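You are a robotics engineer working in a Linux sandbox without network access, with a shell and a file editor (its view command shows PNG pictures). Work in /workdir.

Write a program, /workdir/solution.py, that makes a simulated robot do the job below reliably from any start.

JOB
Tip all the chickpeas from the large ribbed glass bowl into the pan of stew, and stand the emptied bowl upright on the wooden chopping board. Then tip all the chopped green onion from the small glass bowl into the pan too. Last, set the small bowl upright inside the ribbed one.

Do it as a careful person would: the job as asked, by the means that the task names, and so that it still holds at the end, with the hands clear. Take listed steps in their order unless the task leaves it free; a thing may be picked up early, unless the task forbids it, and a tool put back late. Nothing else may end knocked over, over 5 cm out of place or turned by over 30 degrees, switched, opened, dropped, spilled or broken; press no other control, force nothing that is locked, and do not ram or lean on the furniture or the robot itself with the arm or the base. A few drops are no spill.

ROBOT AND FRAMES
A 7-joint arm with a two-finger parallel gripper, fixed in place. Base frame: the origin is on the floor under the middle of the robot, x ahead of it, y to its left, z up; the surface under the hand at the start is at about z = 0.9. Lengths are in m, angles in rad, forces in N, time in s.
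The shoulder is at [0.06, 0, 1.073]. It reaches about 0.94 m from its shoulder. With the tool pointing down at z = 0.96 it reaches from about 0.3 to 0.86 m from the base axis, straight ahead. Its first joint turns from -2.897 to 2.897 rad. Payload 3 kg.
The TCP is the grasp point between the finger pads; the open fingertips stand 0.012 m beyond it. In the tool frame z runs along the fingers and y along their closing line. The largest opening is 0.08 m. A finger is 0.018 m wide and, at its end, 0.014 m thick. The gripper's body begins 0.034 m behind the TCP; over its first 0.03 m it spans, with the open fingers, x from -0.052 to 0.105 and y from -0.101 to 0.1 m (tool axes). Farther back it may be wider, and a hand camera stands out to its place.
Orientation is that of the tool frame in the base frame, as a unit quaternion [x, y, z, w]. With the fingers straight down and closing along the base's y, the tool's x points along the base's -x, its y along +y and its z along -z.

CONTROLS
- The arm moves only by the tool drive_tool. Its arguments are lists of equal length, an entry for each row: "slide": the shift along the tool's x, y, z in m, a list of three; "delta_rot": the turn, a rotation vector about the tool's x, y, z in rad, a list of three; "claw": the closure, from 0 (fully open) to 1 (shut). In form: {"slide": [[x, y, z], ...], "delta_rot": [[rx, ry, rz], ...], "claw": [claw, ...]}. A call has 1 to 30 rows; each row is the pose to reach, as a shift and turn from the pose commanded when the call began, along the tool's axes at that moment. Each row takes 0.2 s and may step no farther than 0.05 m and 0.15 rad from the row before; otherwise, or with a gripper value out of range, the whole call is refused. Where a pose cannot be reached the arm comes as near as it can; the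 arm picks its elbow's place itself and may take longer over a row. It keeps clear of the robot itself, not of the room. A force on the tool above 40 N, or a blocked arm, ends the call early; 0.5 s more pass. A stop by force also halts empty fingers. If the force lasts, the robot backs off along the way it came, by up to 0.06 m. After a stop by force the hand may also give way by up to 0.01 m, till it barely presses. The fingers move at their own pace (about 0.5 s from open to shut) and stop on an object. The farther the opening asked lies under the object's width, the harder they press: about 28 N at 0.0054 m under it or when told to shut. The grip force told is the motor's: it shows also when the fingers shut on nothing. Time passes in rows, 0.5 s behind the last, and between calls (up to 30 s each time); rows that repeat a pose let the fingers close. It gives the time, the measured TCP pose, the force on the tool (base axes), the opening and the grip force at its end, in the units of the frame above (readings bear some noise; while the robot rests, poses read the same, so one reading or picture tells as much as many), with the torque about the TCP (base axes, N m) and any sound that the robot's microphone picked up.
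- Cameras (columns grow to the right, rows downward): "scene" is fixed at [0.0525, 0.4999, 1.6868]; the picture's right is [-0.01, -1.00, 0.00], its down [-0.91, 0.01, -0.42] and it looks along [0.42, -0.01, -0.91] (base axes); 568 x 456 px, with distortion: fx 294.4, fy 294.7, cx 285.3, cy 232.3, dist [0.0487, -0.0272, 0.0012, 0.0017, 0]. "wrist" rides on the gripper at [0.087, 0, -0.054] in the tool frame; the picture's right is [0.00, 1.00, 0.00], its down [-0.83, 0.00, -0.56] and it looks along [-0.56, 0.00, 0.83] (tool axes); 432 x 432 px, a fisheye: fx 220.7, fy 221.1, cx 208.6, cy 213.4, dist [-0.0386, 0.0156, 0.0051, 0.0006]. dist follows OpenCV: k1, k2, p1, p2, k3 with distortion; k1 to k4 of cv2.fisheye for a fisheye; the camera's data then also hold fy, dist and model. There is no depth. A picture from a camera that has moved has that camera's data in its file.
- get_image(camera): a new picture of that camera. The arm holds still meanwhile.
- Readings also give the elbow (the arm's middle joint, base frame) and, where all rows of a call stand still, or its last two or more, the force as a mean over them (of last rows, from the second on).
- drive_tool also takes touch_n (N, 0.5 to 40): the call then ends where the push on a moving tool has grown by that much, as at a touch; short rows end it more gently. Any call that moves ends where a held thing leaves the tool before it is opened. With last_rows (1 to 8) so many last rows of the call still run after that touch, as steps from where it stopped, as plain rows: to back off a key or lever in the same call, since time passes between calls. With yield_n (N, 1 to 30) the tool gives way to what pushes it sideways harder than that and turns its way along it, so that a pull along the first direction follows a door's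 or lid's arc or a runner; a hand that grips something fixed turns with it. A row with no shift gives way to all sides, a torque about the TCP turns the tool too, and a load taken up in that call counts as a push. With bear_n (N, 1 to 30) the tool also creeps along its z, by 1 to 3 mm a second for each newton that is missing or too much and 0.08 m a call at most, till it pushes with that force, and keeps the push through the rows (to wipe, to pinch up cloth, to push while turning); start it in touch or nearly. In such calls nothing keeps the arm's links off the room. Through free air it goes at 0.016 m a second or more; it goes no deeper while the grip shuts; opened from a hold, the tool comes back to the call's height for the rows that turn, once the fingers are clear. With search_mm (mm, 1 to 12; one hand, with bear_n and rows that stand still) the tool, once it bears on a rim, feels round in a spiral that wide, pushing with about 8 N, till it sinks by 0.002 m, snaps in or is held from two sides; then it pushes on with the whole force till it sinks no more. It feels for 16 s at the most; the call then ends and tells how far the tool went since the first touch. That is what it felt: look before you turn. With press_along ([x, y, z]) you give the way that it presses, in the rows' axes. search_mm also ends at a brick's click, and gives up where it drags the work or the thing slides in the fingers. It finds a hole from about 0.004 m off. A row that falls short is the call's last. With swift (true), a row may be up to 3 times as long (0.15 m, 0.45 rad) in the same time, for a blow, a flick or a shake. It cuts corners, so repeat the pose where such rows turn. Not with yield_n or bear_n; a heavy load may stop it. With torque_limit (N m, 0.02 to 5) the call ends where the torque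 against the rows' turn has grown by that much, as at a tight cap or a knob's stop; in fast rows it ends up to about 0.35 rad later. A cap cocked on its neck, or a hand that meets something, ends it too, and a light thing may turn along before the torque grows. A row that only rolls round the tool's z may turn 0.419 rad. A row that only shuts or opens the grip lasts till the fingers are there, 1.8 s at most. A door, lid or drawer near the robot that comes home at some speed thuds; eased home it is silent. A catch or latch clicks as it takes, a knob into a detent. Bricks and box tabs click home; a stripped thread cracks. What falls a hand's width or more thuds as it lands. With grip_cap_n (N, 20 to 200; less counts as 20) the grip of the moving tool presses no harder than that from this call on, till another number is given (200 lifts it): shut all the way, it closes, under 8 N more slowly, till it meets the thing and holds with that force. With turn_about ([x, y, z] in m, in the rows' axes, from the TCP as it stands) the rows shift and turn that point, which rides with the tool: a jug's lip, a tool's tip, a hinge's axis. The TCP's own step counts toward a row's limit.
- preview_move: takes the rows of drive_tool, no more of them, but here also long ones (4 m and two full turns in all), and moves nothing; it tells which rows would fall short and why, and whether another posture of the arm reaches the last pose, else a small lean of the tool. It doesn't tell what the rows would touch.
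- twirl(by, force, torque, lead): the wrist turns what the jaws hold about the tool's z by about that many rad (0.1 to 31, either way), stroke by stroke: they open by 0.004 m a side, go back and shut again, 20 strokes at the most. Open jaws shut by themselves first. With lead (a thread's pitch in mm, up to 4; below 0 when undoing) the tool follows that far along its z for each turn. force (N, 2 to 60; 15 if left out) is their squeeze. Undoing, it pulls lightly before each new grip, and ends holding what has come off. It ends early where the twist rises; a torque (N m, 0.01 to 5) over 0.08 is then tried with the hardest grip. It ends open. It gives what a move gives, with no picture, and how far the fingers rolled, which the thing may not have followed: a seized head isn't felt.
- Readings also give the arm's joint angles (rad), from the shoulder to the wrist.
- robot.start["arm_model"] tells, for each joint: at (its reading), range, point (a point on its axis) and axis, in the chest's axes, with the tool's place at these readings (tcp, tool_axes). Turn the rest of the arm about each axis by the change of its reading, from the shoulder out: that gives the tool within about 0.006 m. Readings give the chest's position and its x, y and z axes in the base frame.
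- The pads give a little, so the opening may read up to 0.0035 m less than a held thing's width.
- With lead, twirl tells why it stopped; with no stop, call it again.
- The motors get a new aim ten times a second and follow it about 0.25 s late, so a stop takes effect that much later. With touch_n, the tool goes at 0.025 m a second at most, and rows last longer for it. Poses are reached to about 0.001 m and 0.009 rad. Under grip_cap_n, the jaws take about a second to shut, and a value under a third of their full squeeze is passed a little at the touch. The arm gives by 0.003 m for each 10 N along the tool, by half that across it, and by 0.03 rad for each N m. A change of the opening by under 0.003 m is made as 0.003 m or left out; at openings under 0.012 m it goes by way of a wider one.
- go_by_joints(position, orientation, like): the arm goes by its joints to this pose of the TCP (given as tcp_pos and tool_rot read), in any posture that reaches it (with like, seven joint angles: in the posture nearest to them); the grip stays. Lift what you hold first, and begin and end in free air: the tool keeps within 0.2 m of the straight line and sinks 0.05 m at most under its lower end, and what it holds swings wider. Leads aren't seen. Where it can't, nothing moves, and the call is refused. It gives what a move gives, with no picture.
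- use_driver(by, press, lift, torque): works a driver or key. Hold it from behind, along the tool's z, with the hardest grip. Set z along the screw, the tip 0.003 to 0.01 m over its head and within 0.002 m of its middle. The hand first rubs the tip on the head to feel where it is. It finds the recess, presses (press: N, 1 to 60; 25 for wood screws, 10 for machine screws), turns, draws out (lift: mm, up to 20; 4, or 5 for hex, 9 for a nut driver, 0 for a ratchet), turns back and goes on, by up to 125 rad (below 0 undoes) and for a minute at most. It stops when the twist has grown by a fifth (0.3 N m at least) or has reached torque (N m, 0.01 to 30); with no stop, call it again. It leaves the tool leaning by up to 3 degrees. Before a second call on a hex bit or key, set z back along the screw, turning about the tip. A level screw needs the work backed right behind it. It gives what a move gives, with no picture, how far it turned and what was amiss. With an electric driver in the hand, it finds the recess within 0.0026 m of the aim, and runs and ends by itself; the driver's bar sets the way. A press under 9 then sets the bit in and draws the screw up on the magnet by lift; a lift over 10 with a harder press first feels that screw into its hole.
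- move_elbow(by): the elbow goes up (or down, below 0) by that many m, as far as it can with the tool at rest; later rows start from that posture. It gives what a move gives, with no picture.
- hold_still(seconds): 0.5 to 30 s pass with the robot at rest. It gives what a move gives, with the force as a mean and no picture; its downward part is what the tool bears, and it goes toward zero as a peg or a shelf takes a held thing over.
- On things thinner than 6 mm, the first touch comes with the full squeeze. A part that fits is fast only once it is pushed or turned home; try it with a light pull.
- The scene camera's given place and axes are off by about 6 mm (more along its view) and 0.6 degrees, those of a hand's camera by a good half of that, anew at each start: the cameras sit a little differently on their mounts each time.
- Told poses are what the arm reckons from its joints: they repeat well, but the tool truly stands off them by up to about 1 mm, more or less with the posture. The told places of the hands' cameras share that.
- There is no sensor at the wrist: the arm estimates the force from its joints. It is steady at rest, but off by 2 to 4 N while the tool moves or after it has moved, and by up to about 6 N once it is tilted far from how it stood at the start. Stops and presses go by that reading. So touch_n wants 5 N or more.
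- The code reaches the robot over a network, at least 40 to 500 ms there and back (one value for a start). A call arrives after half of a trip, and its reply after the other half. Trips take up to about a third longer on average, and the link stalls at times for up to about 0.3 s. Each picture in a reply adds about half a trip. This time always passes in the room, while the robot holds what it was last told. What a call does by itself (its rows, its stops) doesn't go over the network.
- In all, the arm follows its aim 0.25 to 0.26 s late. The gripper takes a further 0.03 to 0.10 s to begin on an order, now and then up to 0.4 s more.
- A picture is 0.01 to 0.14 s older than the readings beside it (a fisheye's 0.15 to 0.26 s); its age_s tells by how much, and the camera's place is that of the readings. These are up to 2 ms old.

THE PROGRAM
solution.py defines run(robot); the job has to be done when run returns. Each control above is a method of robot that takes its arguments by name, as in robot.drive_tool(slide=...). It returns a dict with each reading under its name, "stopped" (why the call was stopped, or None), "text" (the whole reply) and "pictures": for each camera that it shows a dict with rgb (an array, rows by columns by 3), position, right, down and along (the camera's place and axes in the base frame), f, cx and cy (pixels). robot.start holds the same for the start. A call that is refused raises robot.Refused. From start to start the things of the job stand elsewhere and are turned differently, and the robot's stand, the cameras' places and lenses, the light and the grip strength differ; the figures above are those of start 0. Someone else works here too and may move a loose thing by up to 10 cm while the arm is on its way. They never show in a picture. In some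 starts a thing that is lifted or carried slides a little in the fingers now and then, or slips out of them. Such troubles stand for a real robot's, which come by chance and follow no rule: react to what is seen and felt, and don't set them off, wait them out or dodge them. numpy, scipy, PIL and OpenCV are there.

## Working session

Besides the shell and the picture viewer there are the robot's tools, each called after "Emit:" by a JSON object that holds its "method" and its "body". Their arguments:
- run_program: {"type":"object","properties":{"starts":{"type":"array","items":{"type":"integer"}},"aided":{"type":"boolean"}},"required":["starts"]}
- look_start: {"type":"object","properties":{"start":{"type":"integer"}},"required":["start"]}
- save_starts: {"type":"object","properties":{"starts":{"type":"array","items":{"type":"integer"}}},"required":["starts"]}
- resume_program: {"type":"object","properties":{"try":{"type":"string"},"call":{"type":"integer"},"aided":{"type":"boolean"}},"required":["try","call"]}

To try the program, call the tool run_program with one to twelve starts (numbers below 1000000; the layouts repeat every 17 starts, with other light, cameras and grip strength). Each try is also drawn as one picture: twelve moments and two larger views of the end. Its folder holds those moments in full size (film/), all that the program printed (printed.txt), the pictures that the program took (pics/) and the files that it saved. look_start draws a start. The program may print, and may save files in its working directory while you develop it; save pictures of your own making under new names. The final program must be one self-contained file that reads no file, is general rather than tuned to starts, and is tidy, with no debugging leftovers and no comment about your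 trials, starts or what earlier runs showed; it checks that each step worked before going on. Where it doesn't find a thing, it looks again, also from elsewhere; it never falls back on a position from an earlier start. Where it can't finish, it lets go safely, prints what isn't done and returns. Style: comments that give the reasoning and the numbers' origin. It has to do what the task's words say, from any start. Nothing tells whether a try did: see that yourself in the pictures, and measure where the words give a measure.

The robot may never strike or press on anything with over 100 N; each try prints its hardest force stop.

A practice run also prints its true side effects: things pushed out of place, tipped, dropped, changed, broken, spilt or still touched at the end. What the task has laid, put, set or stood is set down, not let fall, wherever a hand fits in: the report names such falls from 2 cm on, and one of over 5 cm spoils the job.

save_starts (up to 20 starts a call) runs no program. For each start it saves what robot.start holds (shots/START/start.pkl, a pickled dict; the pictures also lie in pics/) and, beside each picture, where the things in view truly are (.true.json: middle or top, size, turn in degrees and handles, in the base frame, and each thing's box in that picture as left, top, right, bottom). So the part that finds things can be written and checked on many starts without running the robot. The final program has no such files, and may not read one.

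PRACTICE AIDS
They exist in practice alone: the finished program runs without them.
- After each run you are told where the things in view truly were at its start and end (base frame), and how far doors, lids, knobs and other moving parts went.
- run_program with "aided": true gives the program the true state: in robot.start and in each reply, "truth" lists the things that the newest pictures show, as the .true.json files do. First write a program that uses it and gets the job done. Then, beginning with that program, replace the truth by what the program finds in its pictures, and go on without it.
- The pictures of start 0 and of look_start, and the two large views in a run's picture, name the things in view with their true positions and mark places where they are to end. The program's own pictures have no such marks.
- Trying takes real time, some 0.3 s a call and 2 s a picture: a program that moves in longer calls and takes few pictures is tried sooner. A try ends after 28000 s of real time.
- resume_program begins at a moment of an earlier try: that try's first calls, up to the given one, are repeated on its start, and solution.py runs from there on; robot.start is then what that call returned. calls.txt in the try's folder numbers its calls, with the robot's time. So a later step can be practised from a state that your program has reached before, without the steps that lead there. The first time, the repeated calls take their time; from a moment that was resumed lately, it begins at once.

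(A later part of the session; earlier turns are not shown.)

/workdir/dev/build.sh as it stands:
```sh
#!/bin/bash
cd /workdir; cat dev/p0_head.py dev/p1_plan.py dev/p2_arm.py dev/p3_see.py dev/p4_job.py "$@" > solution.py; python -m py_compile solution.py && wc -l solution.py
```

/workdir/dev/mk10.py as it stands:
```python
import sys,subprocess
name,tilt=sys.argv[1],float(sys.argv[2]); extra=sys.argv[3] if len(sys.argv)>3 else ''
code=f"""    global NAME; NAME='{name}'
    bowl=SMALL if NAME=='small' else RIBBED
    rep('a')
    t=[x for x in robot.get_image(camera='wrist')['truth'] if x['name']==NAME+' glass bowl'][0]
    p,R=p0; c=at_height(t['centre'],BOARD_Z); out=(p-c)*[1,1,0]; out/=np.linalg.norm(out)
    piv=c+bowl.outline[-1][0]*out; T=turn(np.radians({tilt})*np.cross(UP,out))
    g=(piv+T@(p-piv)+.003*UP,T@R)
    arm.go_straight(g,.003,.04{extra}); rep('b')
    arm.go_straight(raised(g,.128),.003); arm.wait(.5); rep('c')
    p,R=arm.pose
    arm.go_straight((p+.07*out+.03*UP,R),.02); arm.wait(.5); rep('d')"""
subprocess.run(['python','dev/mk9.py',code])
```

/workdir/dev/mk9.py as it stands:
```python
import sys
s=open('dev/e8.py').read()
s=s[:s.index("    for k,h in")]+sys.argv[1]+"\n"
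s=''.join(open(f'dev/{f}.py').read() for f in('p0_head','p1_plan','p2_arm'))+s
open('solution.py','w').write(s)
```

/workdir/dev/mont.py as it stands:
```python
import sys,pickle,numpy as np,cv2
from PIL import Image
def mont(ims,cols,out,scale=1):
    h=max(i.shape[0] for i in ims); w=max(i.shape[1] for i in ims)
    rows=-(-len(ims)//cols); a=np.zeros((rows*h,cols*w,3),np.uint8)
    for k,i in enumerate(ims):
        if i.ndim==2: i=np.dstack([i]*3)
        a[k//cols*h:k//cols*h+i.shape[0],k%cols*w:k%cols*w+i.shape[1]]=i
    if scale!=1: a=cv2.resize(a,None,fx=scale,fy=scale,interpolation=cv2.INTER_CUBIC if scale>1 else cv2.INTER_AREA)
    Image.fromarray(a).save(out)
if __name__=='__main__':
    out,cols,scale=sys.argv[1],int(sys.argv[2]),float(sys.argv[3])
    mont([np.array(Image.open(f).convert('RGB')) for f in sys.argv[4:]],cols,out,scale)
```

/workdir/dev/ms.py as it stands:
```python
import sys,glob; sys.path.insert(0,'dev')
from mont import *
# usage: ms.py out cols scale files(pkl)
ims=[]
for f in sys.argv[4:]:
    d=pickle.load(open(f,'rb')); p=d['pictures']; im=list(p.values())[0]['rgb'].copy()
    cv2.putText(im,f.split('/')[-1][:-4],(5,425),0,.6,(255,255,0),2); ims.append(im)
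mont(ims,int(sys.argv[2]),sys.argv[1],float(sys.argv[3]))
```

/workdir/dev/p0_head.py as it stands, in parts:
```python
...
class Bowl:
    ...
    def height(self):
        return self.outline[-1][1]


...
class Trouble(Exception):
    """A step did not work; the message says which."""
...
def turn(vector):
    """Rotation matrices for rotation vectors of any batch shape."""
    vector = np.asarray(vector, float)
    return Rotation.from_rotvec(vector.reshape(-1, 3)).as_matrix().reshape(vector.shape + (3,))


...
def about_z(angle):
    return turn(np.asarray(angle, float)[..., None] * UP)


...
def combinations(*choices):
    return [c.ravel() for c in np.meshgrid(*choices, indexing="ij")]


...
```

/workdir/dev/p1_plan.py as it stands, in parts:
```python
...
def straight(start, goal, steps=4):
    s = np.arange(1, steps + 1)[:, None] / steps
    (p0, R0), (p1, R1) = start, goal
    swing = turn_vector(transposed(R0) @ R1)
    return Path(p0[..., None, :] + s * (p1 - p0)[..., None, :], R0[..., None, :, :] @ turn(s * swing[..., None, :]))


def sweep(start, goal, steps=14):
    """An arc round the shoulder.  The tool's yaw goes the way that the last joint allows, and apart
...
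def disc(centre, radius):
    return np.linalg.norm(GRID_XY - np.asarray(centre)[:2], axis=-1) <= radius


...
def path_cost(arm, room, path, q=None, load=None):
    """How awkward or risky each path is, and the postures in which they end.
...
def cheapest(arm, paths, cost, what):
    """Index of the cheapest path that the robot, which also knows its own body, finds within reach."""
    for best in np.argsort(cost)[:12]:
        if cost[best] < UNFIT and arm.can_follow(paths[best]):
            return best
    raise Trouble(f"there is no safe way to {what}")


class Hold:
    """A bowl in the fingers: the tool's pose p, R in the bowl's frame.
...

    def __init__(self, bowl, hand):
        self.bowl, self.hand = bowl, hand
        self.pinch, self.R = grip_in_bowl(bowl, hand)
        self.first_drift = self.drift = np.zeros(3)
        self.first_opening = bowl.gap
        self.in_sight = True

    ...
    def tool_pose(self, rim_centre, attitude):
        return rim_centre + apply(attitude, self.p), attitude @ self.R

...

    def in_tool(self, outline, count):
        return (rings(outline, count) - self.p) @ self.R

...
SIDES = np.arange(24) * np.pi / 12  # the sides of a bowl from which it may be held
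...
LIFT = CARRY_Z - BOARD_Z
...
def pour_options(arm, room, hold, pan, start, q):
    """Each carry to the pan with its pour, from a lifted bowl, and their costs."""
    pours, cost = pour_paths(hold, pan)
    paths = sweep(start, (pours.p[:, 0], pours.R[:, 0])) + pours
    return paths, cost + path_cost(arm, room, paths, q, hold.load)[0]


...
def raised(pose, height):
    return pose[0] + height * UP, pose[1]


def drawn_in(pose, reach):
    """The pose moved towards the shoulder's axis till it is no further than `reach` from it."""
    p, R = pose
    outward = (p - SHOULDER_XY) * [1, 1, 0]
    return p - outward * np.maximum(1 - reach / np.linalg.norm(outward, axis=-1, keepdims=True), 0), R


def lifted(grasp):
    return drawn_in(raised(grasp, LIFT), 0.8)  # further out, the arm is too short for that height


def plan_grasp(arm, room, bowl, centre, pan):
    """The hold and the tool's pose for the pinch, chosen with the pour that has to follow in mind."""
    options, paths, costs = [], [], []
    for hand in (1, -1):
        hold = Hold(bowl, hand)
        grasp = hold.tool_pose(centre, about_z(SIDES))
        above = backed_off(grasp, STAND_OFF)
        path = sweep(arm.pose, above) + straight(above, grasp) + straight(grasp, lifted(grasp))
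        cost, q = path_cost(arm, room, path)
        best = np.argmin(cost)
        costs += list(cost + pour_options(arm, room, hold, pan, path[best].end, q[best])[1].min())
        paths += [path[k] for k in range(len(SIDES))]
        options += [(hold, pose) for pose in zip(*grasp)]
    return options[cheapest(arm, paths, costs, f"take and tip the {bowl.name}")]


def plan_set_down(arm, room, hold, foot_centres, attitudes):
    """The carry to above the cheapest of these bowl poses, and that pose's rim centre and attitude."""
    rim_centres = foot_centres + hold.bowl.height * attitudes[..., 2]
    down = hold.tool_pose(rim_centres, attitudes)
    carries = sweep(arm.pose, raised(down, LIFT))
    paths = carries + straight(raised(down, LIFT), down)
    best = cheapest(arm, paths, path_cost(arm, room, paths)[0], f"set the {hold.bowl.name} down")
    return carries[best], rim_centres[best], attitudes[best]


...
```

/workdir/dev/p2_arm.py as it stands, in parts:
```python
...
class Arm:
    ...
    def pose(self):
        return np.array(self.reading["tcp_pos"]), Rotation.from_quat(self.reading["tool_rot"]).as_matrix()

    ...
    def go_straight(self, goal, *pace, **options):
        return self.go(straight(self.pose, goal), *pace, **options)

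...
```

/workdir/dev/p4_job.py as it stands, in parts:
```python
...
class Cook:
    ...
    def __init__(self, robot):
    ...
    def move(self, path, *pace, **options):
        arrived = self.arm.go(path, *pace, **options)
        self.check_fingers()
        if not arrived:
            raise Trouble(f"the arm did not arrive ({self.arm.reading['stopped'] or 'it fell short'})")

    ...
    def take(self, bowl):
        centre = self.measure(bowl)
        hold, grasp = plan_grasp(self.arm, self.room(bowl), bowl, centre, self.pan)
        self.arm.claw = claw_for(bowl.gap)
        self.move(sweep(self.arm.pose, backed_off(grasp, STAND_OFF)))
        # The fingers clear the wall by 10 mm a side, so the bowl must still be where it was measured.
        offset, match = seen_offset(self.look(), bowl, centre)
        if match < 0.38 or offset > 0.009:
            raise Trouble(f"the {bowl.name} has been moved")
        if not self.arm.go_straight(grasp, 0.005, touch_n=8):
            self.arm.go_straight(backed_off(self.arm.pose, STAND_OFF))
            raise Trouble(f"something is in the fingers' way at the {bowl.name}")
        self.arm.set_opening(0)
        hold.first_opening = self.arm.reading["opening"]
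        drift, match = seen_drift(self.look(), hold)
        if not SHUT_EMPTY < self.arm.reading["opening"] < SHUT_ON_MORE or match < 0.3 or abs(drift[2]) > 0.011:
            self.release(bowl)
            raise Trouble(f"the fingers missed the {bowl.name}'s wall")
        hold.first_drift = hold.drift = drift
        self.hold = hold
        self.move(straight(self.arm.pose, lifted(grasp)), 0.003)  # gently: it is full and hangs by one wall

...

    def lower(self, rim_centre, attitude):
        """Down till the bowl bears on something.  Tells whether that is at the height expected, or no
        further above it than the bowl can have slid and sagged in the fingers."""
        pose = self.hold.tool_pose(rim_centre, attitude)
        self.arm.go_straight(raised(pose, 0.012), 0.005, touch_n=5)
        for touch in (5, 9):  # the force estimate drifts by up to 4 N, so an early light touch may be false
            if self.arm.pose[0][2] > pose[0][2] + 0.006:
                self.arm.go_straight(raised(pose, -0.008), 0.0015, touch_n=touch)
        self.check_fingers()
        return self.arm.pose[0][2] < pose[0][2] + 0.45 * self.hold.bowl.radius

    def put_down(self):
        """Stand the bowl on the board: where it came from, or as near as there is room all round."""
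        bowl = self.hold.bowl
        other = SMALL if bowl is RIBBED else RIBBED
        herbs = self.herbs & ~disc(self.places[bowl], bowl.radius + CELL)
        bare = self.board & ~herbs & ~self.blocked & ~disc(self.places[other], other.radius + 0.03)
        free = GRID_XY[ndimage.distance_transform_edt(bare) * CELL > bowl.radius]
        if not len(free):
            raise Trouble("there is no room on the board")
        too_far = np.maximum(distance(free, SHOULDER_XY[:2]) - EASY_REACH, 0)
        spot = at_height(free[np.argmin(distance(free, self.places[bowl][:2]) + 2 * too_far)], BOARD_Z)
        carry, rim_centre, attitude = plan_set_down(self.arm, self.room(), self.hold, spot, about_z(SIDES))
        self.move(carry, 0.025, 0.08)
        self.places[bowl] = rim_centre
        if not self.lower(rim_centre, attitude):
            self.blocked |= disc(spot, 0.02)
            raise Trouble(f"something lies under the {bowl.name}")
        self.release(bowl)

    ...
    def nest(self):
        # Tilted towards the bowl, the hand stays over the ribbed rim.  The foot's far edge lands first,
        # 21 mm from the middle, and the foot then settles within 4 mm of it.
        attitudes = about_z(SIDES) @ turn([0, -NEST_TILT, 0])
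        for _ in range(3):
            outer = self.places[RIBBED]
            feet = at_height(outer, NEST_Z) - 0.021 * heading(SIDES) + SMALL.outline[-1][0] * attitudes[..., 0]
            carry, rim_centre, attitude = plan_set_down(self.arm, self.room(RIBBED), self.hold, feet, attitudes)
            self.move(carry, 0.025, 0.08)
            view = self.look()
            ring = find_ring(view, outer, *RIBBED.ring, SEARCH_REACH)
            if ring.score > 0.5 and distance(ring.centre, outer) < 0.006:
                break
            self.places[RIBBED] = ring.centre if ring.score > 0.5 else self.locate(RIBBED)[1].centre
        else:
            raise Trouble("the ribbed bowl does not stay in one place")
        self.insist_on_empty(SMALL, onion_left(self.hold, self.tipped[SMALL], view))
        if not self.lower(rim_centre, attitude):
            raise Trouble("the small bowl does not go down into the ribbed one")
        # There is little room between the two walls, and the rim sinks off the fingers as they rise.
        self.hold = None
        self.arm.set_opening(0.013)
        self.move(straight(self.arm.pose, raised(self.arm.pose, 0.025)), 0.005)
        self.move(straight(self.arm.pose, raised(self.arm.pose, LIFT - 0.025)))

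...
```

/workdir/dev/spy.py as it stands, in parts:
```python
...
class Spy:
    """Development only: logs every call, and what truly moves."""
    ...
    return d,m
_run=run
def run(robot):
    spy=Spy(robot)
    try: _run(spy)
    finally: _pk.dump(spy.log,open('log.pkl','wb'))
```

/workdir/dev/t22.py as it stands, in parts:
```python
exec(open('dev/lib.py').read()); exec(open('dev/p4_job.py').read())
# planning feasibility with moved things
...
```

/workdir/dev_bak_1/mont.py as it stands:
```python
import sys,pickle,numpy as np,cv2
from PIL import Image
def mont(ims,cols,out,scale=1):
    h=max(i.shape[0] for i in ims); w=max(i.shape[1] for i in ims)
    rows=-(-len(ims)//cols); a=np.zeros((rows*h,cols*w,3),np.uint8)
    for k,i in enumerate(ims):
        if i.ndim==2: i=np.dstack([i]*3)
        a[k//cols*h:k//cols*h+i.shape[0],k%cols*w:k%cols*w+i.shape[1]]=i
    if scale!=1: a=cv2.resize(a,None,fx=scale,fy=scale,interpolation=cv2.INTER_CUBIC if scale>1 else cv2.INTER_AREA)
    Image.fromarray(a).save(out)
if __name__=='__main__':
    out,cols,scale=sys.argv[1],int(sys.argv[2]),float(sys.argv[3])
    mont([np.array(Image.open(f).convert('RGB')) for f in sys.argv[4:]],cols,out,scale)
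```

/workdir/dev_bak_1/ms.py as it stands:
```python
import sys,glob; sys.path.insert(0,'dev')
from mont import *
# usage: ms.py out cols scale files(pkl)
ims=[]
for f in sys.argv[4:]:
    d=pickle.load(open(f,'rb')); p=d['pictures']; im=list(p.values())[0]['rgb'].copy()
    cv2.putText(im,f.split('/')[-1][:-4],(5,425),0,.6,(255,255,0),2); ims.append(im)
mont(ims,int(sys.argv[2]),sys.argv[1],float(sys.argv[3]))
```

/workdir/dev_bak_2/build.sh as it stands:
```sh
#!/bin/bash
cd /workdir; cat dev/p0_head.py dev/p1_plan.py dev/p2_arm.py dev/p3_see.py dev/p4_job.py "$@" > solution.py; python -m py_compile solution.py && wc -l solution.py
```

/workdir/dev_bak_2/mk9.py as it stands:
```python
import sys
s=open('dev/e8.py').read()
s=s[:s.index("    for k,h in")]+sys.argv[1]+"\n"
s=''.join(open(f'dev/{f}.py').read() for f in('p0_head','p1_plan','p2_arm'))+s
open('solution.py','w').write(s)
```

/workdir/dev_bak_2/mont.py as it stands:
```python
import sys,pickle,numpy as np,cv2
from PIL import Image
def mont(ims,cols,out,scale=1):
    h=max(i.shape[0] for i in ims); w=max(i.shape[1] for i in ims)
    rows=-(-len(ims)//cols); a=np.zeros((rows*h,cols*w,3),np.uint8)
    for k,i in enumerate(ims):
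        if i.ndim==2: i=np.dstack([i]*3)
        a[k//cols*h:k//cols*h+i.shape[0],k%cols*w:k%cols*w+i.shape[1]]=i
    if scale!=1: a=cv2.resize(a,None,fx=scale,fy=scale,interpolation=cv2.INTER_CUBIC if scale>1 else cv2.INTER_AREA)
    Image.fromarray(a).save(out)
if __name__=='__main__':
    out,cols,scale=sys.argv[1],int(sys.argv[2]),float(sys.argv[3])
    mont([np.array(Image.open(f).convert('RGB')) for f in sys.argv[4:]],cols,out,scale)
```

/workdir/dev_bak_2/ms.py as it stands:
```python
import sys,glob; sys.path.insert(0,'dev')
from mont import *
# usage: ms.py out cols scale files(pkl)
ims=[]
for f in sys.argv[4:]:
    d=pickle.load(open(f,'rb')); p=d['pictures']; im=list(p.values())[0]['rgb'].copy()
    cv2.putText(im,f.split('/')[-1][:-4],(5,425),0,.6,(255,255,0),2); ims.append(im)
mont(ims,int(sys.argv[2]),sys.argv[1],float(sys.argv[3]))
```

```bash
cd /workdir; python dev/ms.py /tmp/a.png 3 1.0 runs/028_start20/img_{b,c,d}.pkl
python - <<'E'
def sub(f,a,b):
    s=open(f).read(); assert s.count(a)==1,(f,a,s.count(a)); open(f,'w').write(s.replace(a,b))
f='dev/p1_plan.py'
sub(f,'''    def __init__(self, bowl, hand):
        self.bowl, self.hand = bowl, hand
''','''    def __init__(self, bowl, hand, lean_back):
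        self.bowl, self.hand, self.lean_back = bowl, hand, lean_back
''')
sub(f,'''    def in_tool(self, outline, count):
''','''    def rolled(self, pose, way=1):
        """The tool's pose once the bowl has rolled on its foot's edge: back to the fingers, or (-1) level again."""
        p, R = pose
        radius, depth = self.bowl.outline[-1]
        edge = ([radius, 0, -depth] - self.p) @ self.R
        turned = R @ turn(way * self.lean_back * self.R[1])
        return p + (R - turned) @ edge, turned

    def in_tool(self, outline, count):
''')
sub(f,"paths = sweep(start, (pours.p[:, 0], pours.R[:, 0])) + pours","paths = sweep(start, hold.rolled((pours.p[:, 0], pours.R[:, 0]))) + pours")
sub(f,'''def lifted(grasp):
    return drawn_in(raised(grasp, LIFT), 0.8)  # further out, the arm is too short for that height
''','''def lift_off(hold, grasp):
    """Back on the foot's edge, then up.  Beyond 0.8 m the arm is too short for that height."""
    leaning = raised(hold.rolled(grasp), 0.003)
    return straight(grasp, leaning, 2) + straight(leaning, drawn_in(raised(leaning, LIFT), 0.8))
''')
sub(f,'''    """The hold and the tool's pose for the pinch, chosen with the pour that has to follow in mind."""
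    options, paths, costs = [], [], []
    for hand in (1, -1):
        hold = Hold(bowl, hand)
''','''    """The hold and the tool's pose for the pinch, chosen with the pour that has to follow in mind.

    Wherever the reach allows, the bowl is carried leaning back till the fingers hang straight.  Its
    weight then pries a quarter less at the jaws, and a jolt throws no food over the far rim."""
    options, paths, costs = [], [], []
    for hand, lean_back in zip(*combinations((1, -1), (bowl.lean, 0))):
        hold = Hold(bowl, hand, lean_back)
''')
sub(f,'''straight(above, grasp) + straight(grasp, lifted(grasp))
        cost, q = path_cost(arm, room, path)
''','''straight(above, grasp) + lift_off(hold, grasp)
        cost, q = path_cost(arm, room, path)
        cost += 0 if lean_back else 20
''')
sub(f,'''def plan_set_down(arm, room, hold, foot_centres, attitudes):
    """The carry to above the cheapest of these bowl poses, and that pose's rim centre and attitude."""
    rim_centres = foot_centres + hold.bowl.height * attitudes[..., 2]
    down = hold.tool_pose(rim_centres, attitudes)
    carries = sweep(arm.pose, raised(down, LIFT))
    paths = carries + straight(raised(down, LIFT), down)
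    best = cheapest(arm, paths, path_cost(arm, room, paths)[0], f"set the {hold.bowl.name} down")
    return carries[best], rim_centres[best], attitudes[best]
''','''def plan_set_down(arm, room, hold, foot_centres, attitudes, leaning):
    """The carry to above the cheapest of these bowl poses, and that pose's rim centre and attitude.
    A bowl that comes down `leaning` back is rolled into its pose."""
    rim_centres = foot_centres + hold.bowl.height * attitudes[..., 2]
    down = hold.tool_pose(rim_centres, attitudes)
    landing = hold.rolled(down) if leaning else down
    carries = sweep(arm.pose, raised(landing, LIFT))
    paths = carries + straight(raised(landing, LIFT), landing) + straight(landing, down, 2)
    best = cheapest(arm, paths, path_cost(arm, room, paths)[0], f"set the {hold.bowl.name} down")
    return carries[best], rim_centres[best], attitudes[best]
''')
f='dev/p4_job.py'
sub(f,"self.move(straight(self.arm.pose, lifted(grasp)), 0.003)","self.move(lift_off(hold, self.arm.pose), 0.003, 0.04)")
sub(f,"def lower(self, rim_centre, attitude):","def lower(self, pose):")
sub(f,'''        pose = self.hold.tool_pose(rim_centre, attitude)
        self.arm.go_straight(raised(pose, 0.012)''','''        self.arm.go_straight(raised(pose, 0.012)''')
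sub(f,"self.hold, spot, about_z(SIDES))","self.hold, spot, about_z(SIDES), leaning=True)")
sub(f,'''        if not self.lower(rim_centre, attitude):
            self.blocked |= disc(spot, 0.02)
            raise Trouble(f"something lies under the {bowl.name}")
''','''        if not self.lower(self.hold.rolled(self.hold.tool_pose(rim_centre, attitude))):
            self.blocked |= disc(spot, 0.02)
            raise Trouble(f"something lies under the {bowl.name}")
        self.arm.go_straight(self.hold.rolled(self.arm.pose, -1), 0.003, 0.04, touch_n=12)
''')
sub(f,"self.hold, feet, attitudes)","self.hold, feet, attitudes, leaning=False)")
sub(f,'''        if not self.lower(rim_centre, attitude):
            raise Trouble("the small''','''        if not self.lower(self.hold.tool_pose(rim_centre, attitude)):
            raise Trouble("the small''')
s=open('dev/spy.py').read()
s=s.replace("_run=run","""_fs=find_stew
def find_stew(view):
    c,sh=_fs(view)
    if view.covered.any():
        t=[x for x in _spy[0].log[-1][2].get('truth',[]) if x['name']=='saute pan']
        print('  # stew share %.2f'%sh,np.round(c[:2],3))
    return c,sh
_pg=plan_grasp
def plan_grasp(*a):
    h,g=_pg(*a)
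    if not h.lean_back: print('  # level carry',h.bowl.name)
    return h,g
_spy=[None]
_run=run""").replace("spy=Spy(robot)","spy=_spy[0]=Spy(robot)")
open('dev/spy.py','w').write(s)
E
grep -n "lifted\|Hold(" dev/p[0-4]_[hpasj]*.py; cat dev/t22.py
```

```text
dev/p1_plan.py:260:    """Each carry to the pan with its pour, from a lifted bowl, and their costs."""
dev/p1_plan.py:301:        hold = Hold(bowl, hand, lean_back)
exec(open('dev/lib.py').read()); exec(open('dev/p4_job.py').read())
# planning feasibility with moved things
def cook_for(run):
    s=int(run.split('start')[1]); st=L(f'shots/{s}/start.pkl')
    class Rb:
        start=st; Refused=Exception
        def preview_move(s,**k): return {'text':'ok'}
    c=Cook(Rb()); ds=[L(f) for f in sorted(glob.glob(f'runs/{run}/img*.pkl'))[:5]]; ds=[d for d in ds if d['reading']['tcp_pos'][2]>1.34]
    vs=[view_of(d) for d in ds]
    def search(g,e,w):
        for v in vs:
            p,q=g(v)
            if q>e: return v,p
    c.search=search; c.survey(); W=truth0(s)
    c.places={RIBBED:W['ribbed bowl'].copy(),SMALL:W['small bowl'].copy()}
    return c,ds[-1]['reading']
def go(c,path):
    Q=c.arm.kinematics.follow(c.arm.joints,path[None])[0]
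    c.arm.reading={'tcp_pos':path.p[-1],'tool_rot':Rotation.from_matrix(path.R[-1]).as_quat(),'joint angles':Q[0,-1]}
def job(c,r0,bowl):
    c.arm.reading=r0; c.hold=None; t=c.places[bowl]
    go(c,plan_look(c.arm,c.room(),t)); go(c,plan_look(c.arm,c.room(),t,None,c.arm.pose[1]))
    hold,g=plan_grasp(c.arm,c.room(bowl),bowl,t,c.pan)
    go(c,sweep(c.arm.pose,backed_off(g,STAND_OFF))); go(c,straight(c.arm.pose,g)); go(c,straight(g,lifted(g))); c.hold=hold
    carry,tip=plan_pour(c.arm,c.room(),hold,c.pan); go(c,carry); go(c,tip); go(c,tip[::-1])
    if bowl is RIBBED:
        c.move=lambda p,*a:go(c,p); c.lower=lambda *a:True; c.release=lambda b:None; c.put_down(); c.hold=None
        moved=distance(c.places[bowl],t); go(c,plan_look(c.arm,c.room(),c.places[bowl])); return moved
    A=about_z(SIDES)@turn([0,-NEST_TILT,0]); feet=at_height(c.places[RIBBED],NEST_Z)-0.021*heading(SIDES)+SMALL.outline[-1][0]*A[...,0]
    plan_set_down(c.arm,c.room(RIBBED),hold,feet,A); return 0
for run in sys.argv[1:]:
    c,r0=cook_for(run); P0=dict(c.places); pan0=c.pan.copy(); inner=ndimage.distance_transform_edt(c.board)*CELL; out=[]; n=0
    for what in ('none',RIBBED,SMALL):
        for a in ([0] if what=='none' else np.arange(8)*np.pi/4):
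            c.places=dict(P0)
            if what!='none':
                t=P0[what]+.1*heading(a)
                if cell_values(inner,t)<.035 or cell_values(c.herbs,t): continue
                c.places[what]=t
            n+=1; tag=f"{'none' if what=='none' else what.name[:3]}{np.degrees(a):.0f}"+('' if what=='none' else '@%.2f'%distance(at_height(t,0),SHOULDER_XY))
            try:
                if what is not SMALL:
                    m=job(c,r0,RIBBED)
                    if what=='none' : out.append('putdown shift %.3f'%m)
                job(c,r0,SMALL)
            except Trouble as e: out.append(f'{tag}: {str(e)[24:]}')
    print(run,n,out,flush=True)
```

View /tmp/a.png

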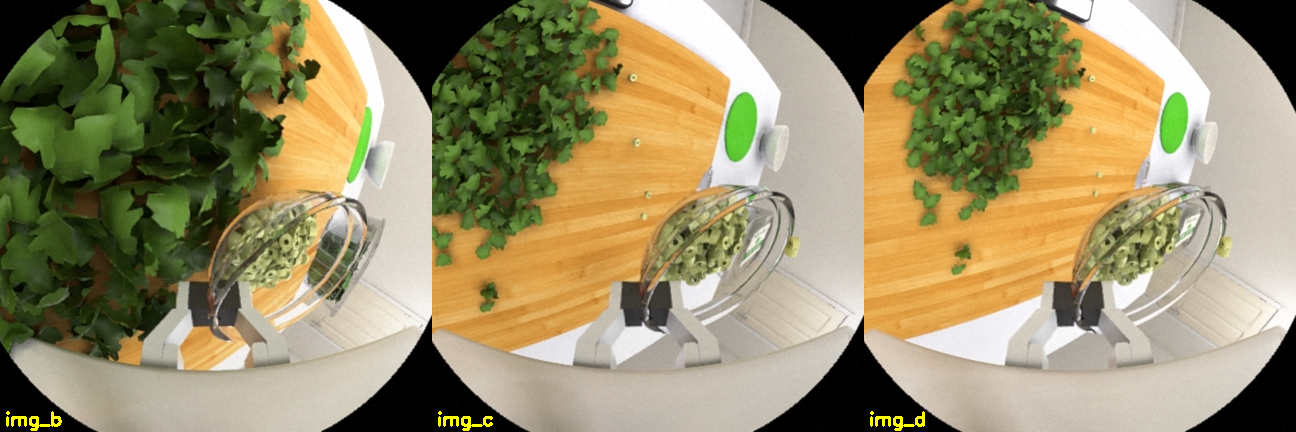

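```bash
cd /workdir; python dev/mk10.py small 30
```

```text
(no output)
```

Emit:
{"method": "resume_program", "body": {"try": "015_start20", "call": 99, "aided": true}}

```text
start 20: the program ran to its end; ended at 215 s after 10 calls; force stops 0; side effects: onion bowl is still touched; picture: runs/029_start20/film.png
truly, at the start (base frame, m): ribbed glass bowl middle [0.281, 0.567, 0.963], turned -35.0 degrees; saute pan middle [0.612, 0.478, 0.966], turned -146.0 degrees; bamboo chopping board middle [0.179, 0.78, 0.911], turned -45.0 degrees; small glass bowl middle [0.082, 0.815, 0.946], turned -45.0 degrees; chickpea bowl top [0.281, 0.567, 0.928], turned -35.0 degrees; pepper mill head middle [0.711, 0.114, 1.177], turned to -0.0 degrees (shut 0.0, open 360.0); balsamic vinegar bottle stopper middle [0.863, 0.261, 1.193], turned -45.0 degrees; olive oil bottle stopper middle [0.876, 0.17, 1.193], turned -45.0 degrees; pepper mill middle [0.711, 0.114, 1.025], turned -45.0 degrees; lid middle [0.714, 0.231, 0.986], turned -165.0 degrees; plus key middle [0.498, 0.184, 0.904], slid to -0.0 (shut 0.0, open 0.002); minus key middle [0.467, 0.215, 0.904], slid to -0.0 (shut 0.0, open 0.002)
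truly, at the end (base frame, m): ribbed glass bowl middle [0.282, 0.569, 0.963], turned -95.0 degrees; saute pan middle [0.612, 0.478, 0.966], turned -147.0 degrees; bamboo chopping board middle [0.179, 0.78, 0.911], turned -45.0 degrees; small glass bowl middle [0.156, 0.772, 1.07], turned -42.0 degrees; chickpea bowl top [0.282, 0.569, 0.928], turned -95.0 degrees; slotted wooden spatula middle [0.41, 0.543, 0.929], turned 48.0 degrees; phone middle [-0.042, 0.605, 0.905], turned -43.0 degrees
truly, parts that move: pepper mill head turns from 0 (shut) to 360 (open) degrees: -0 at the start, -0 to -0 on the way, -0 at the end; plus key slides from 0 (shut) to 2 (open) mm: -0 at the start, -0 to -0 on the way, -0 at the end; minus key slides from 0 (shut) to 2 (open) mm: -0 at the start, -0 to -0 on the way, -0 at the end
a 195.7 [0.1228, 0.7901, 0.9622] 0.0039 38.2 [0.1, 0.9, 0.0] [ 0. 40. 32.] 0
b 201.1 [0.1367, 0.7824, 0.9651] 0.0039 38.1 [-3.7, 2.2, 25.3] [ 1. 39. 35.] 25
c 209.8 [0.144, 0.7789, 1.0324] 0.0039 38.1 [-0.9, 0.2, -2.2] [ 1. 39. 35.] 32
d 213.9 [0.2045, 0.7445, 1.0629] 0.0032 37.9 [-1.2, 1.9, -2.2] [ 0. 39. 40.] 33
```

Emit:
{"method": "resume_program", "body": {"try": "025_start39", "call": 64, "aided": true}}

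```text
start 39: the program ran to its end; ended at 141 s after 11 calls; force stops 1, the hardest at 43 N; side effects: onion bowl is still touched; picture: runs/030_start39/film.png
truly, at the start (base frame, m): ribbed glass bowl middle [0.832, -0.239, 0.963], turned 9.0 degrees; saute pan middle [0.679, 0.445, 0.966], turned -11.0 degrees; bamboo chopping board middle [0.61, -0.158, 0.911], turned -1.0 degrees; small glass bowl middle [0.516, -0.201, 0.946], turned -1.0 degrees
truly, at the end (base frame, m): ribbed glass bowl middle [0.829, -0.242, 0.963], turned 10.0 degrees; saute pan middle [0.679, 0.445, 0.966], turned -11.0 degrees; bamboo chopping board middle [0.61, -0.158, 0.911], turned -1.0 degrees; small glass bowl middle [0.587, -0.16, 1.112], turned -4.0 degrees; slotted wooden spatula middle [0.941, -0.167, 0.929], turned 92.0 degrees
a 123.2 [0.559, -0.1773, 0.9622] 0.0034 42.9 [0.0, -0.2, 1.0] [ -0. -40.  32.] 0
b 127.5 [0.5745, -0.1704, 0.9618] 0.0034 43.0 [-2.8, -0.1, 2.7] [  0. -40.  33.] 24
c 138.2 [0.5731, -0.1687, 1.0761] 0.0034 42.9 [-1.7, 0.4, -2.7] [  1. -39.  37.] 30
d 141.2 [0.6341, -0.1347, 1.1059] 0.0034 43.1 [-1.0, 0.7, -2.6] [  1. -39.  37.] 30
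```

```bash
cd /workdir; python dev/ms.py /tmp/a.png 4 1.0 runs/029_start20/img_{c,d}.pkl runs/030_start39/img_{c,d}.pkl
```

```text
(no output)
```

View /tmp/a.png

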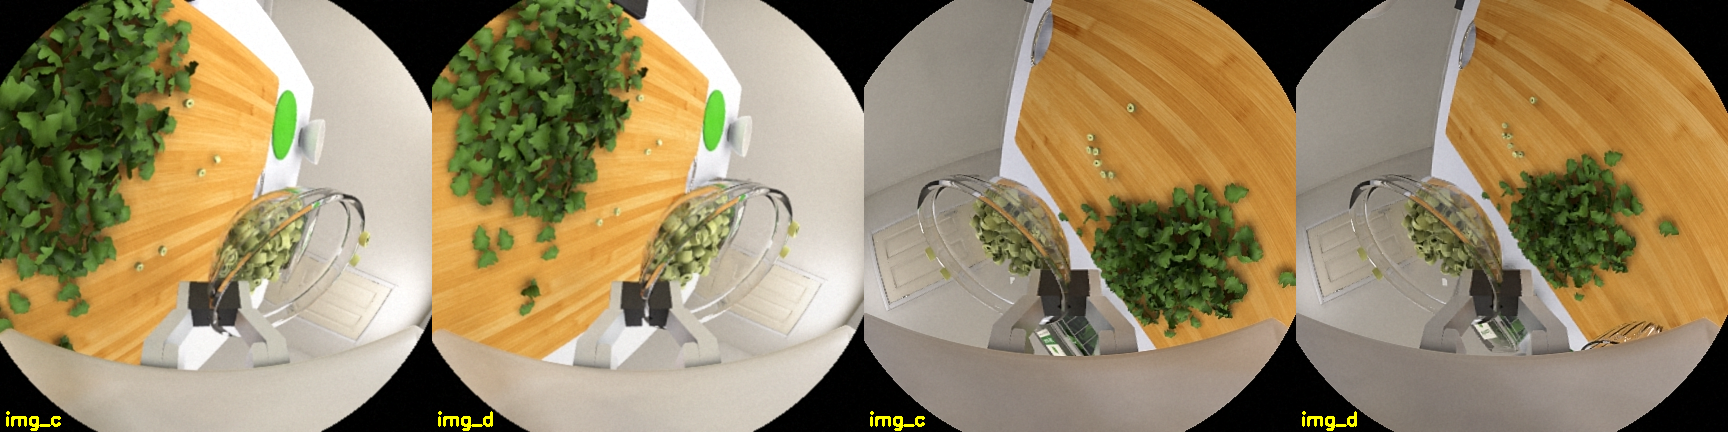

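```bash
cd /workdir; sed -i 's/+.003\*UP,T@R/+{rise}*UP,T@R/; s/^name,tilt=/rise=float(sys.argv[3]); name,tilt=/; s/; extra=.*$//; s/{extra}//' dev/mk10.py; python dev/mk10.py small 20 0.0
```

```text
(no output)
```

Emit:
{"method": "resume_program", "body": {"try": "015_start20", "call": 99, "aided": true}}

```text
start 20: the program ran to its end; ended at 217 s after 11 calls; force stops 0; side effects: onion bowl is still touched; picture: runs/031_start20/film.png
truly, at the start (base frame, m): ribbed glass bowl middle [0.281, 0.567, 0.963], turned -35.0 degrees; saute pan middle [0.612, 0.478, 0.966], turned -146.0 degrees; bamboo chopping board middle [0.179, 0.78, 0.911], turned -45.0 degrees; small glass bowl middle [0.082, 0.815, 0.946], turned -45.0 degrees; chickpea bowl top [0.281, 0.567, 0.928], turned -35.0 degrees; pepper mill head middle [0.711, 0.114, 1.177], turned to -0.0 degrees (shut 0.0, open 360.0); balsamic vinegar bottle stopper middle [0.863, 0.261, 1.193], turned -45.0 degrees; olive oil bottle stopper middle [0.876, 0.17, 1.193], turned -45.0 degrees; pepper mill middle [0.711, 0.114, 1.025], turned -45.0 degrees; lid middle [0.714, 0.231, 0.986], turned -165.0 degrees; plus key middle [0.498, 0.184, 0.904], slid to -0.0 (shut 0.0, open 0.002); minus key middle [0.467, 0.215, 0.904], slid to -0.0 (shut 0.0, open 0.002)
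truly, at the end (base frame, m): ribbed glass bowl middle [0.282, 0.569, 0.963], turned -95.0 degrees; saute pan middle [0.612, 0.478, 0.966], turned -147.0 degrees; bamboo chopping board middle [0.179, 0.78, 0.911], turned -45.0 degrees; small glass bowl middle [0.148, 0.775, 1.107], turned -43.0 degrees; phone middle [-0.042, 0.605, 0.905], turned -43.0 degrees
truly, parts that move: pepper mill head turns from 0 (shut) to 360 (open) degrees: -0 at the start, -0 to -0 on the way, -0 at the end; plus key slides from 0 (shut) to 2 (open) mm: -0 at the start, -0 to -0 on the way, -0 at the end; minus key slides from 0 (shut) to 2 (open) mm: -0 at the start, -0 to -0 on the way, -0 at the end
a 195.7 [0.1228, 0.7901, 0.9622] 0.0039 38.2 [0.1, 0.9, 0.0] [ 0. 40. 32.] 0
b 200.0 [0.1329, 0.7838, 0.9536] 0.0039 38.1 [-1.7, 0.8, 2.6] [ 0. 40. 32.] 19
c 212.7 [0.1343, 0.7835, 1.0798] 0.0039 38.1 [0.6, 0.9, -1.7] [ 0. 39. 36.] 19
d 216.7 [0.1941, 0.7489, 1.1095] 0.0039 37.5 [-0.4, 1.1, -2.7] [ 0. 39. 36.] 20
```

Emit:
{"method": "resume_program", "body": {"try": "025_start39", "call": 64, "aided": true}}

```text
start 39: the program ran to its end; ended at 141 s after 11 calls; force stops 0; side effects: onion bowl is still touched; picture: runs/032_start39/film.png
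truly, at the start (base frame, m): ribbed glass bowl middle [0.832, -0.239, 0.963], turned 9.0 degrees; saute pan middle [0.679, 0.445, 0.966], turned -11.0 degrees; bamboo chopping board middle [0.61, -0.158, 0.911], turned -1.0 degrees; small glass bowl middle [0.516, -0.201, 0.946], turned -1.0 degrees
truly, at the end (base frame, m): ribbed glass bowl middle [0.829, -0.242, 0.963], turned 10.0 degrees; saute pan middle [0.679, 0.445, 0.966], turned -11.0 degrees; bamboo chopping board middle [0.61, -0.158, 0.911], turned -1.0 degrees; small glass bowl middle [0.584, -0.16, 1.107], turned -3.0 degrees; slotted wooden spatula middle [0.941, -0.167, 0.929], turned 92.0 degrees
a 123.2 [0.559, -0.1773, 0.9622] 0.0034 42.9 [0.0, -0.2, 1.0] [ -0. -40.  32.] 0
b 126.4 [0.5705, -0.1712, 0.9535] 0.0034 43.0 [-4.1, -1.2, 4.0] [  0. -39.  32.] 19
c 137.9 [0.5694, -0.1707, 1.0793] 0.0034 42.9 [-1.3, 0.1, -2.0] [  3. -39.  36.] 20
d 140.9 [0.6306, -0.1367, 1.1094] 0.0034 42.6 [-0.5, 0.5, -1.5] [  3. -38.  35.] 20
```

```bash
cd /workdir; python dev/ms.py /tmp/a.png 4 1.0 runs/031_start20/img_{c,d}.pkl runs/032_start39/img_{c,d}.pkl
```

```text
(no output)
```

View /tmp/a.png

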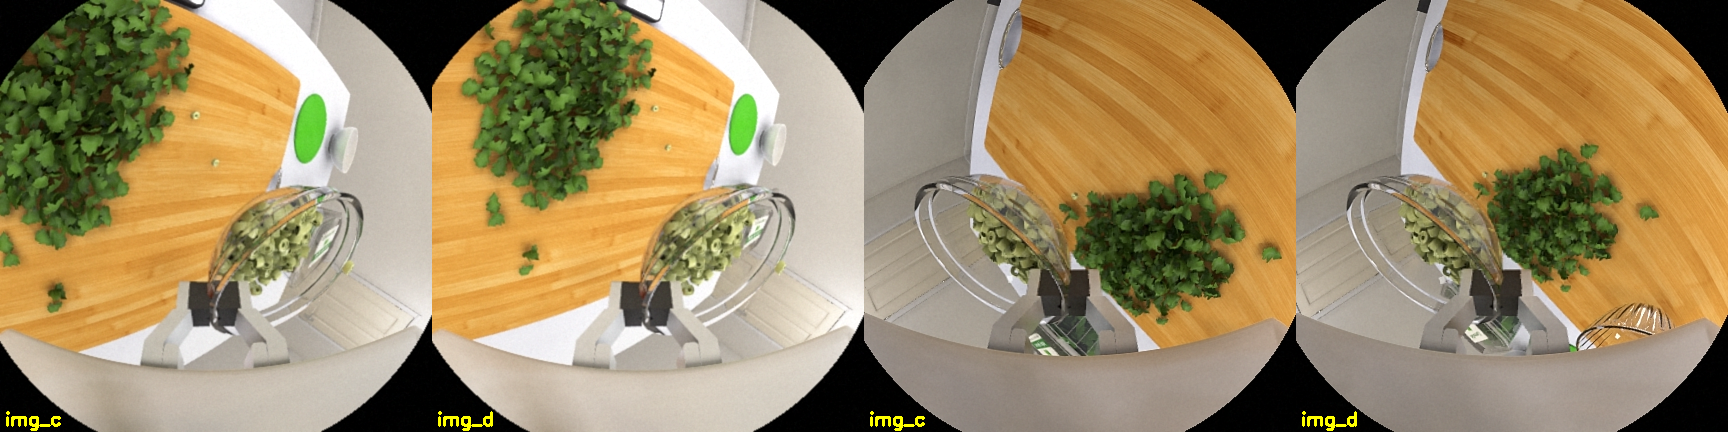

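```bash
cd /workdir; sed -i 's/leaning = raised(hold.rolled(grasp), 0.003)/leaning = hold.rolled(grasp)/' dev/p1_plan.py; dev/build.sh dev/spy.py
```

```text
1220 solution.py
```

Emit:
{"method": "run_program", "body": {"starts": [39,33,41,42,43,44], "aided": true}}

```text
start 39: the program ran to its end; ended at 205 s after 97 calls; force stops 0; side effects: none; picture: runs/033_start39/film.png
truly, at the start (base frame, m): ribbed glass bowl middle [0.832, -0.239, 0.963], turned 9.0 degrees; saute pan middle [0.679, 0.445, 0.966], turned -11.0 degrees; bamboo chopping board middle [0.61, -0.158, 0.911], turned -1.0 degrees; small glass bowl middle [0.516, -0.201, 0.946], turned -1.0 degrees
truly, at the end (base frame, m): ribbed glass bowl middle [0.829, -0.24, 0.963], turned 10.0 degrees; saute pan middle [0.679, 0.445, 0.966], turned -11.0 degrees; bamboo chopping board middle [0.61, -0.158, 0.911], turned -1.0 degrees; small glass bowl middle [0.829, -0.237, 0.952], turned 120.0 degrees; chickpea bowl top [0.829, -0.24, 0.928], turned 10.0 degrees
truly, parts that move: pepper mill head turns from 0 (shut) to 360 (open) degrees: -0 at the start, -0 to -0 on the way, -0 at the end
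  # level carry ribbed bowl
  # stew share 0.43 [0.61 0.46]
  # level carry small bowl
  # stew share 0.32 [0.59 0.46]

start 33: the program ran to its end; ended at 313 s after 141 calls; force stops 0; side effects: none; picture: runs/033_start33/film.png
truly, at the start (base frame, m): ribbed glass bowl middle [0.281, 0.496, 0.963], turned -35.0 degrees; saute pan middle [0.612, 0.407, 0.966], turned -146.0 degrees; bamboo chopping board middle [0.179, 0.71, 0.911], turned -45.0 degrees; small glass bowl middle [0.082, 0.744, 0.946], turned -45.0 degrees; chickpea bowl top [0.281, 0.496, 0.928], turned -35.0 degrees; slotted wooden spatula middle [0.41, 0.473, 0.929], turned 48.0 degrees; hob power key middle [0.331, 0.28, 0.904], slid to -0.0 (shut 0.0, open 0.002); rear zone key middle [0.363, 0.247, 0.904], slid to -0.0 (shut 0.0, open 0.002); front zone key middle [0.396, 0.215, 0.904], slid to -0.0 (shut 0.0, open 0.002)
truly, at the end (base frame, m): ribbed glass bowl middle [0.279, 0.496, 0.963], turned -39.0 degrees; saute pan middle [0.612, 0.407, 0.966], turned -147.0 degrees; bamboo chopping board middle [0.179, 0.71, 0.911], turned -45.0 degrees; small glass bowl middle [0.278, 0.494, 0.952], turned -74.0 degrees; chickpea bowl top [0.279, 0.496, 0.928], turned -39.0 degrees
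truly, parts that move: hob power key slides from 0 (shut) to 2 (open) mm: -0 at the start, -0 to -0 on the way, -0 at the end; rear zone key slides from 0 (shut) to 2 (open) mm: -0 at the start, -0 to -0 on the way, -0 at the end; front zone key slides from 0 (shut) to 2 (open) mm: -0 at the start, -0 to -0 on the way, -0 at the end; pepper mill head turns from 0 (shut) to 360 (open) degrees: -0 at the start, -0 to -0 on the way, -0 at the end; minus key slides from 0 (shut) to 2 (open) mm: -0 at the start, -0 to -0 on the way, -0 at the end; plus key slides from 0 (shut) to 2 (open) mm: -0 at the start, -0 to -0 on the way, -0 at the end
  # 29 60.4 SLID ribbed [2. 5. 8.] tilt 14 z 1.092 open 0.0056
  # stew share 0.23 [0.68 0.45]
  # 32 66.3 SLID ribbed [-1. -4. -6.] tilt 42 z 1.061 open 0.004
  # level carry small bowl
  # 73 167.6 SLID small  [-1.  0. 10.] tilt 1 z 1.063 open 0.0033
  # stew share 0.31 [0.69 0.45]
  # 79 177.8 SLID small  [0. 1. 5.] tilt 2 z 1.069 open 0.0032
Trying again: the small bowl slides in the fingers.
  # level carry small bowl
  # stew share 0.36 [0.69 0.45]

start 41: the program ran to its end; ended at 229 s after 96 calls; force stops 0; side effects: none; picture: runs/033_start41/film.png
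truly, at the start (base frame, m): ribbed glass bowl middle [0.5, 0.152, 0.963], turned -80.0 degrees; saute pan middle [0.67, -0.145, 0.966], turned 168.0 degrees; bamboo chopping board middle [0.579, 0.375, 0.911], turned -90.0 degrees; small glass bowl middle [0.534, 0.468, 0.946], turned -90.0 degrees; chickpea bowl top [0.5, 0.152, 0.928], turned -80.0 degrees; front zone key middle [0.382, -0.128, 0.904], slid to -0.0 (shut 0.0, open 0.002); rear zone key middle [0.382, -0.082, 0.904], slid to -0.0 (shut 0.0, open 0.002); pepper mill head middle [0.483, -0.472, 1.177], turned to -0.0 degrees (shut 0.0, open 360.0); hob power key middle [0.382, -0.036, 0.904], slid to -0.0 (shut 0.0, open 0.002); minus key middle [0.382, -0.228, 0.904], slid to -0.0 (shut 0.0, open 0.002); plus key middle [0.382, -0.272, 0.904], slid to -0.0 (shut 0.0, open 0.002)
truly, at the end (base frame, m): ribbed glass bowl middle [0.501, 0.153, 0.963], turned -83.0 degrees; saute pan middle [0.67, -0.145, 0.966], turned 168.0 degrees; bamboo chopping board middle [0.579, 0.375, 0.911], turned -90.0 degrees; small glass bowl middle [0.499, 0.152, 0.952], turned -132.0 degrees; chickpea bowl top [0.501, 0.153, 0.928], turned -83.0 degrees
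truly, parts that move: front zone key slides from 0 (shut) to 2 (open) mm: -0 at the start, -0 to -0 on the way, -0 at the end; rear zone key slides from 0 (shut) to 2 (open) mm: -0 at the start, -0 to -0 on the way, -0 at the end; pepper mill head turns from 0 (shut) to 360 (open) degrees: -0 at the start, -0 to -0 on the way, -0 at the end; hob power key slides from 0 (shut) to 2 (open) mm: -0 at the start, -0 to -0 on the way, -0 at the end; minus key slides from 0 (shut) to 2 (open) mm: -0 at the start, -0 to -0 on the way, -0 at the end; plus key slides from 0 (shut) to 2 (open) mm: -0 at the start, -0 to -0 on the way, -0 at the end; top tool cabinet drawer slides from 0 (shut) to 475 (open) mm: 0 at the start, 0 to 0 on the way, 0 at the end
  # stew share 0.77 [ 0.75 -0.16]
  # level carry small bowl
  # stew share 0.38 [ 0.75 -0.16]

start 42: the program ran to its end; ended at 225 s after 96 calls; force stops 0; side effects: none; picture: runs/033_start42/film.png
truly, at the start (base frame, m): ribbed glass bowl middle [0.246, 0.532, 0.963], turned -35.0 degrees; saute pan middle [0.576, 0.442, 0.966], turned -146.0 degrees; bamboo chopping board middle [0.144, 0.745, 0.911], turned -45.0 degrees; small glass bowl middle [0.047, 0.779, 0.946], turned -45.0 degrees; chickpea bowl top [0.246, 0.532, 0.928], turned -35.0 degrees
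truly, at the end (base frame, m): ribbed glass bowl middle [0.251, 0.526, 0.963], turned -38.0 degrees; saute pan middle [0.576, 0.442, 0.966], turned -147.0 degrees; bamboo chopping board middle [0.144, 0.745, 0.911], turned -45.0 degrees; small glass bowl middle [0.254, 0.525, 0.952], turned -72.0 degrees; chickpea bowl top [0.251, 0.526, 0.928], turned -38.0 degrees
truly, parts that move: pepper mill head turns from 0 (shut) to 360 (open) degrees: -0 at the start, -0 to -0 on the way, -0 at the end; hob power key slides from 0 (shut) to 2 (open) mm: -0 at the start, -0 to -0 on the way, -0 at the end; rear zone key slides from 0 (shut) to 2 (open) mm: -0 at the start, -0 to -0 on the way, -0 at the end; front zone key slides from 0 (shut) to 2 (open) mm: -0 at the start, -0 to -0 on the way, -0 at the end; minus key slides from 0 (shut) to 2 (open) mm: -0 at the start, -0 to -0 on the way, -0 at the end; plus key slides from 0 (shut) to 2 (open) mm: -0 at the start, -0 to -0 on the way, -0 at the end
  # first drift ribbed bowl [3. 0. 7.] 0.84
  # stew share 0.15 [0.65 0.48]
  # level carry small bowl
  # stew share 0.32 [0.66 0.48]

start 43: the program ran to its end; ended at 209 s after 96 calls; force stops 0; side effects: none; picture: runs/033_start43/film.png
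truly, at the start (base frame, m): ribbed glass bowl middle [0.352, 0.496, 0.963], turned -35.0 degrees; saute pan middle [0.682, 0.407, 0.966], turned -146.0 degrees; bamboo chopping board middle [0.25, 0.71, 0.911], turned -45.0 degrees; small glass bowl middle [0.153, 0.744, 0.946], turned -45.0 degrees; chickpea bowl top [0.352, 0.496, 0.928], turned -35.0 degrees
truly, at the end (base frame, m): ribbed glass bowl middle [0.349, 0.497, 0.963], turned -38.0 degrees; saute pan middle [0.682, 0.407, 0.966], turned -147.0 degrees; bamboo chopping board middle [0.25, 0.71, 0.911], turned -45.0 degrees; small glass bowl middle [0.35, 0.496, 0.952], turned 30.0 degrees; chickpea bowl top [0.349, 0.497, 0.928], turned -38.0 degrees
truly, parts that move: pepper mill head turns from 0 (shut) to 360 (open) degrees: -0 at the start, -0 to -0 on the way, -0 at the end; hob power key slides from 0 (shut) to 2 (open) mm: -0 at the start, -0 to -0 on the way, -0 at the end; rear zone key slides from 0 (shut) to 2 (open) mm: -0 at the start, -0 to -0 on the way, -0 at the end; front zone key slides from 0 (shut) to 2 (open) mm: -0 at the start, -0 to -0 on the way, -0 at the end; minus key slides from 0 (shut) to 2 (open) mm: -0 at the start, -0 to -0 on the way, -0 at the end; plus key slides from 0 (shut) to 2 (open) mm: -0 at the start, -0 to -0 on the way, -0 at the end
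  # 28 54.4 SLID ribbed [1. 3. 4.] tilt 16 z 1.097 open 0.005
  # stew share 0.27 [0.76 0.44]
  # 32 66.6 SLID ribbed [-2. -3. -4.] tilt 99 z 1.098 open 0.0043
  # level carry small bowl
  # stew share 0.30 [0.76 0.45]

start 44: the program ran to its end; ended at 198 s after 95 calls; force stops 0; side effects: none; picture: runs/033_start44/film.png
truly, at the start (base frame, m): ribbed glass bowl middle [0.317, 0.532, 0.963], turned -35.0 degrees; saute pan middle [0.647, 0.442, 0.966], turned -146.0 degrees; bamboo chopping board middle [0.214, 0.745, 0.911], turned -45.0 degrees; small glass bowl middle [0.117, 0.779, 0.946], turned -45.0 degrees; chickpea bowl top [0.317, 0.532, 0.928], turned -35.0 degrees
truly, at the end (base frame, m): ribbed glass bowl middle [0.323, 0.525, 0.963], turned -38.0 degrees; saute pan middle [0.647, 0.442, 0.966], turned -147.0 degrees; bamboo chopping board middle [0.214, 0.745, 0.911], turned -45.0 degrees; small glass bowl middle [0.327, 0.525, 0.952], turned -55.0 degrees; chickpea bowl top [0.323, 0.525, 0.928], turned -38.0 degrees
truly, parts that move: pepper mill head turns from 0 (shut) to 360 (open) degrees: -0 at the start, -0 to -0 on the way, -0 at the end; hob power key slides from 0 (shut) to 2 (open) mm: -0 at the start, -0 to -0 on the way, -0 at the end; rear zone key slides from 0 (shut) to 2 (open) mm: -0 at the start, -0 to -0 on the way, -0 at the end; front zone key slides from 0 (shut) to 2 (open) mm: -0 at the start, -0 to -0 on the way, -0 at the end; minus key slides from 0 (shut) to 2 (open) mm: -0 at the start, -0 to -0 on the way, -0 at the end; plus key slides from 0 (shut) to 2 (open) mm: -0 at the start, -0 to -0 on the way, -0 at the end
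  # first drift ribbed bowl [3. 0. 7.] 0.79
  # stew share 0.26 [0.72 0.48]
  # level carry small bowl
  # stew share 0.27 [0.73 0.48]
```

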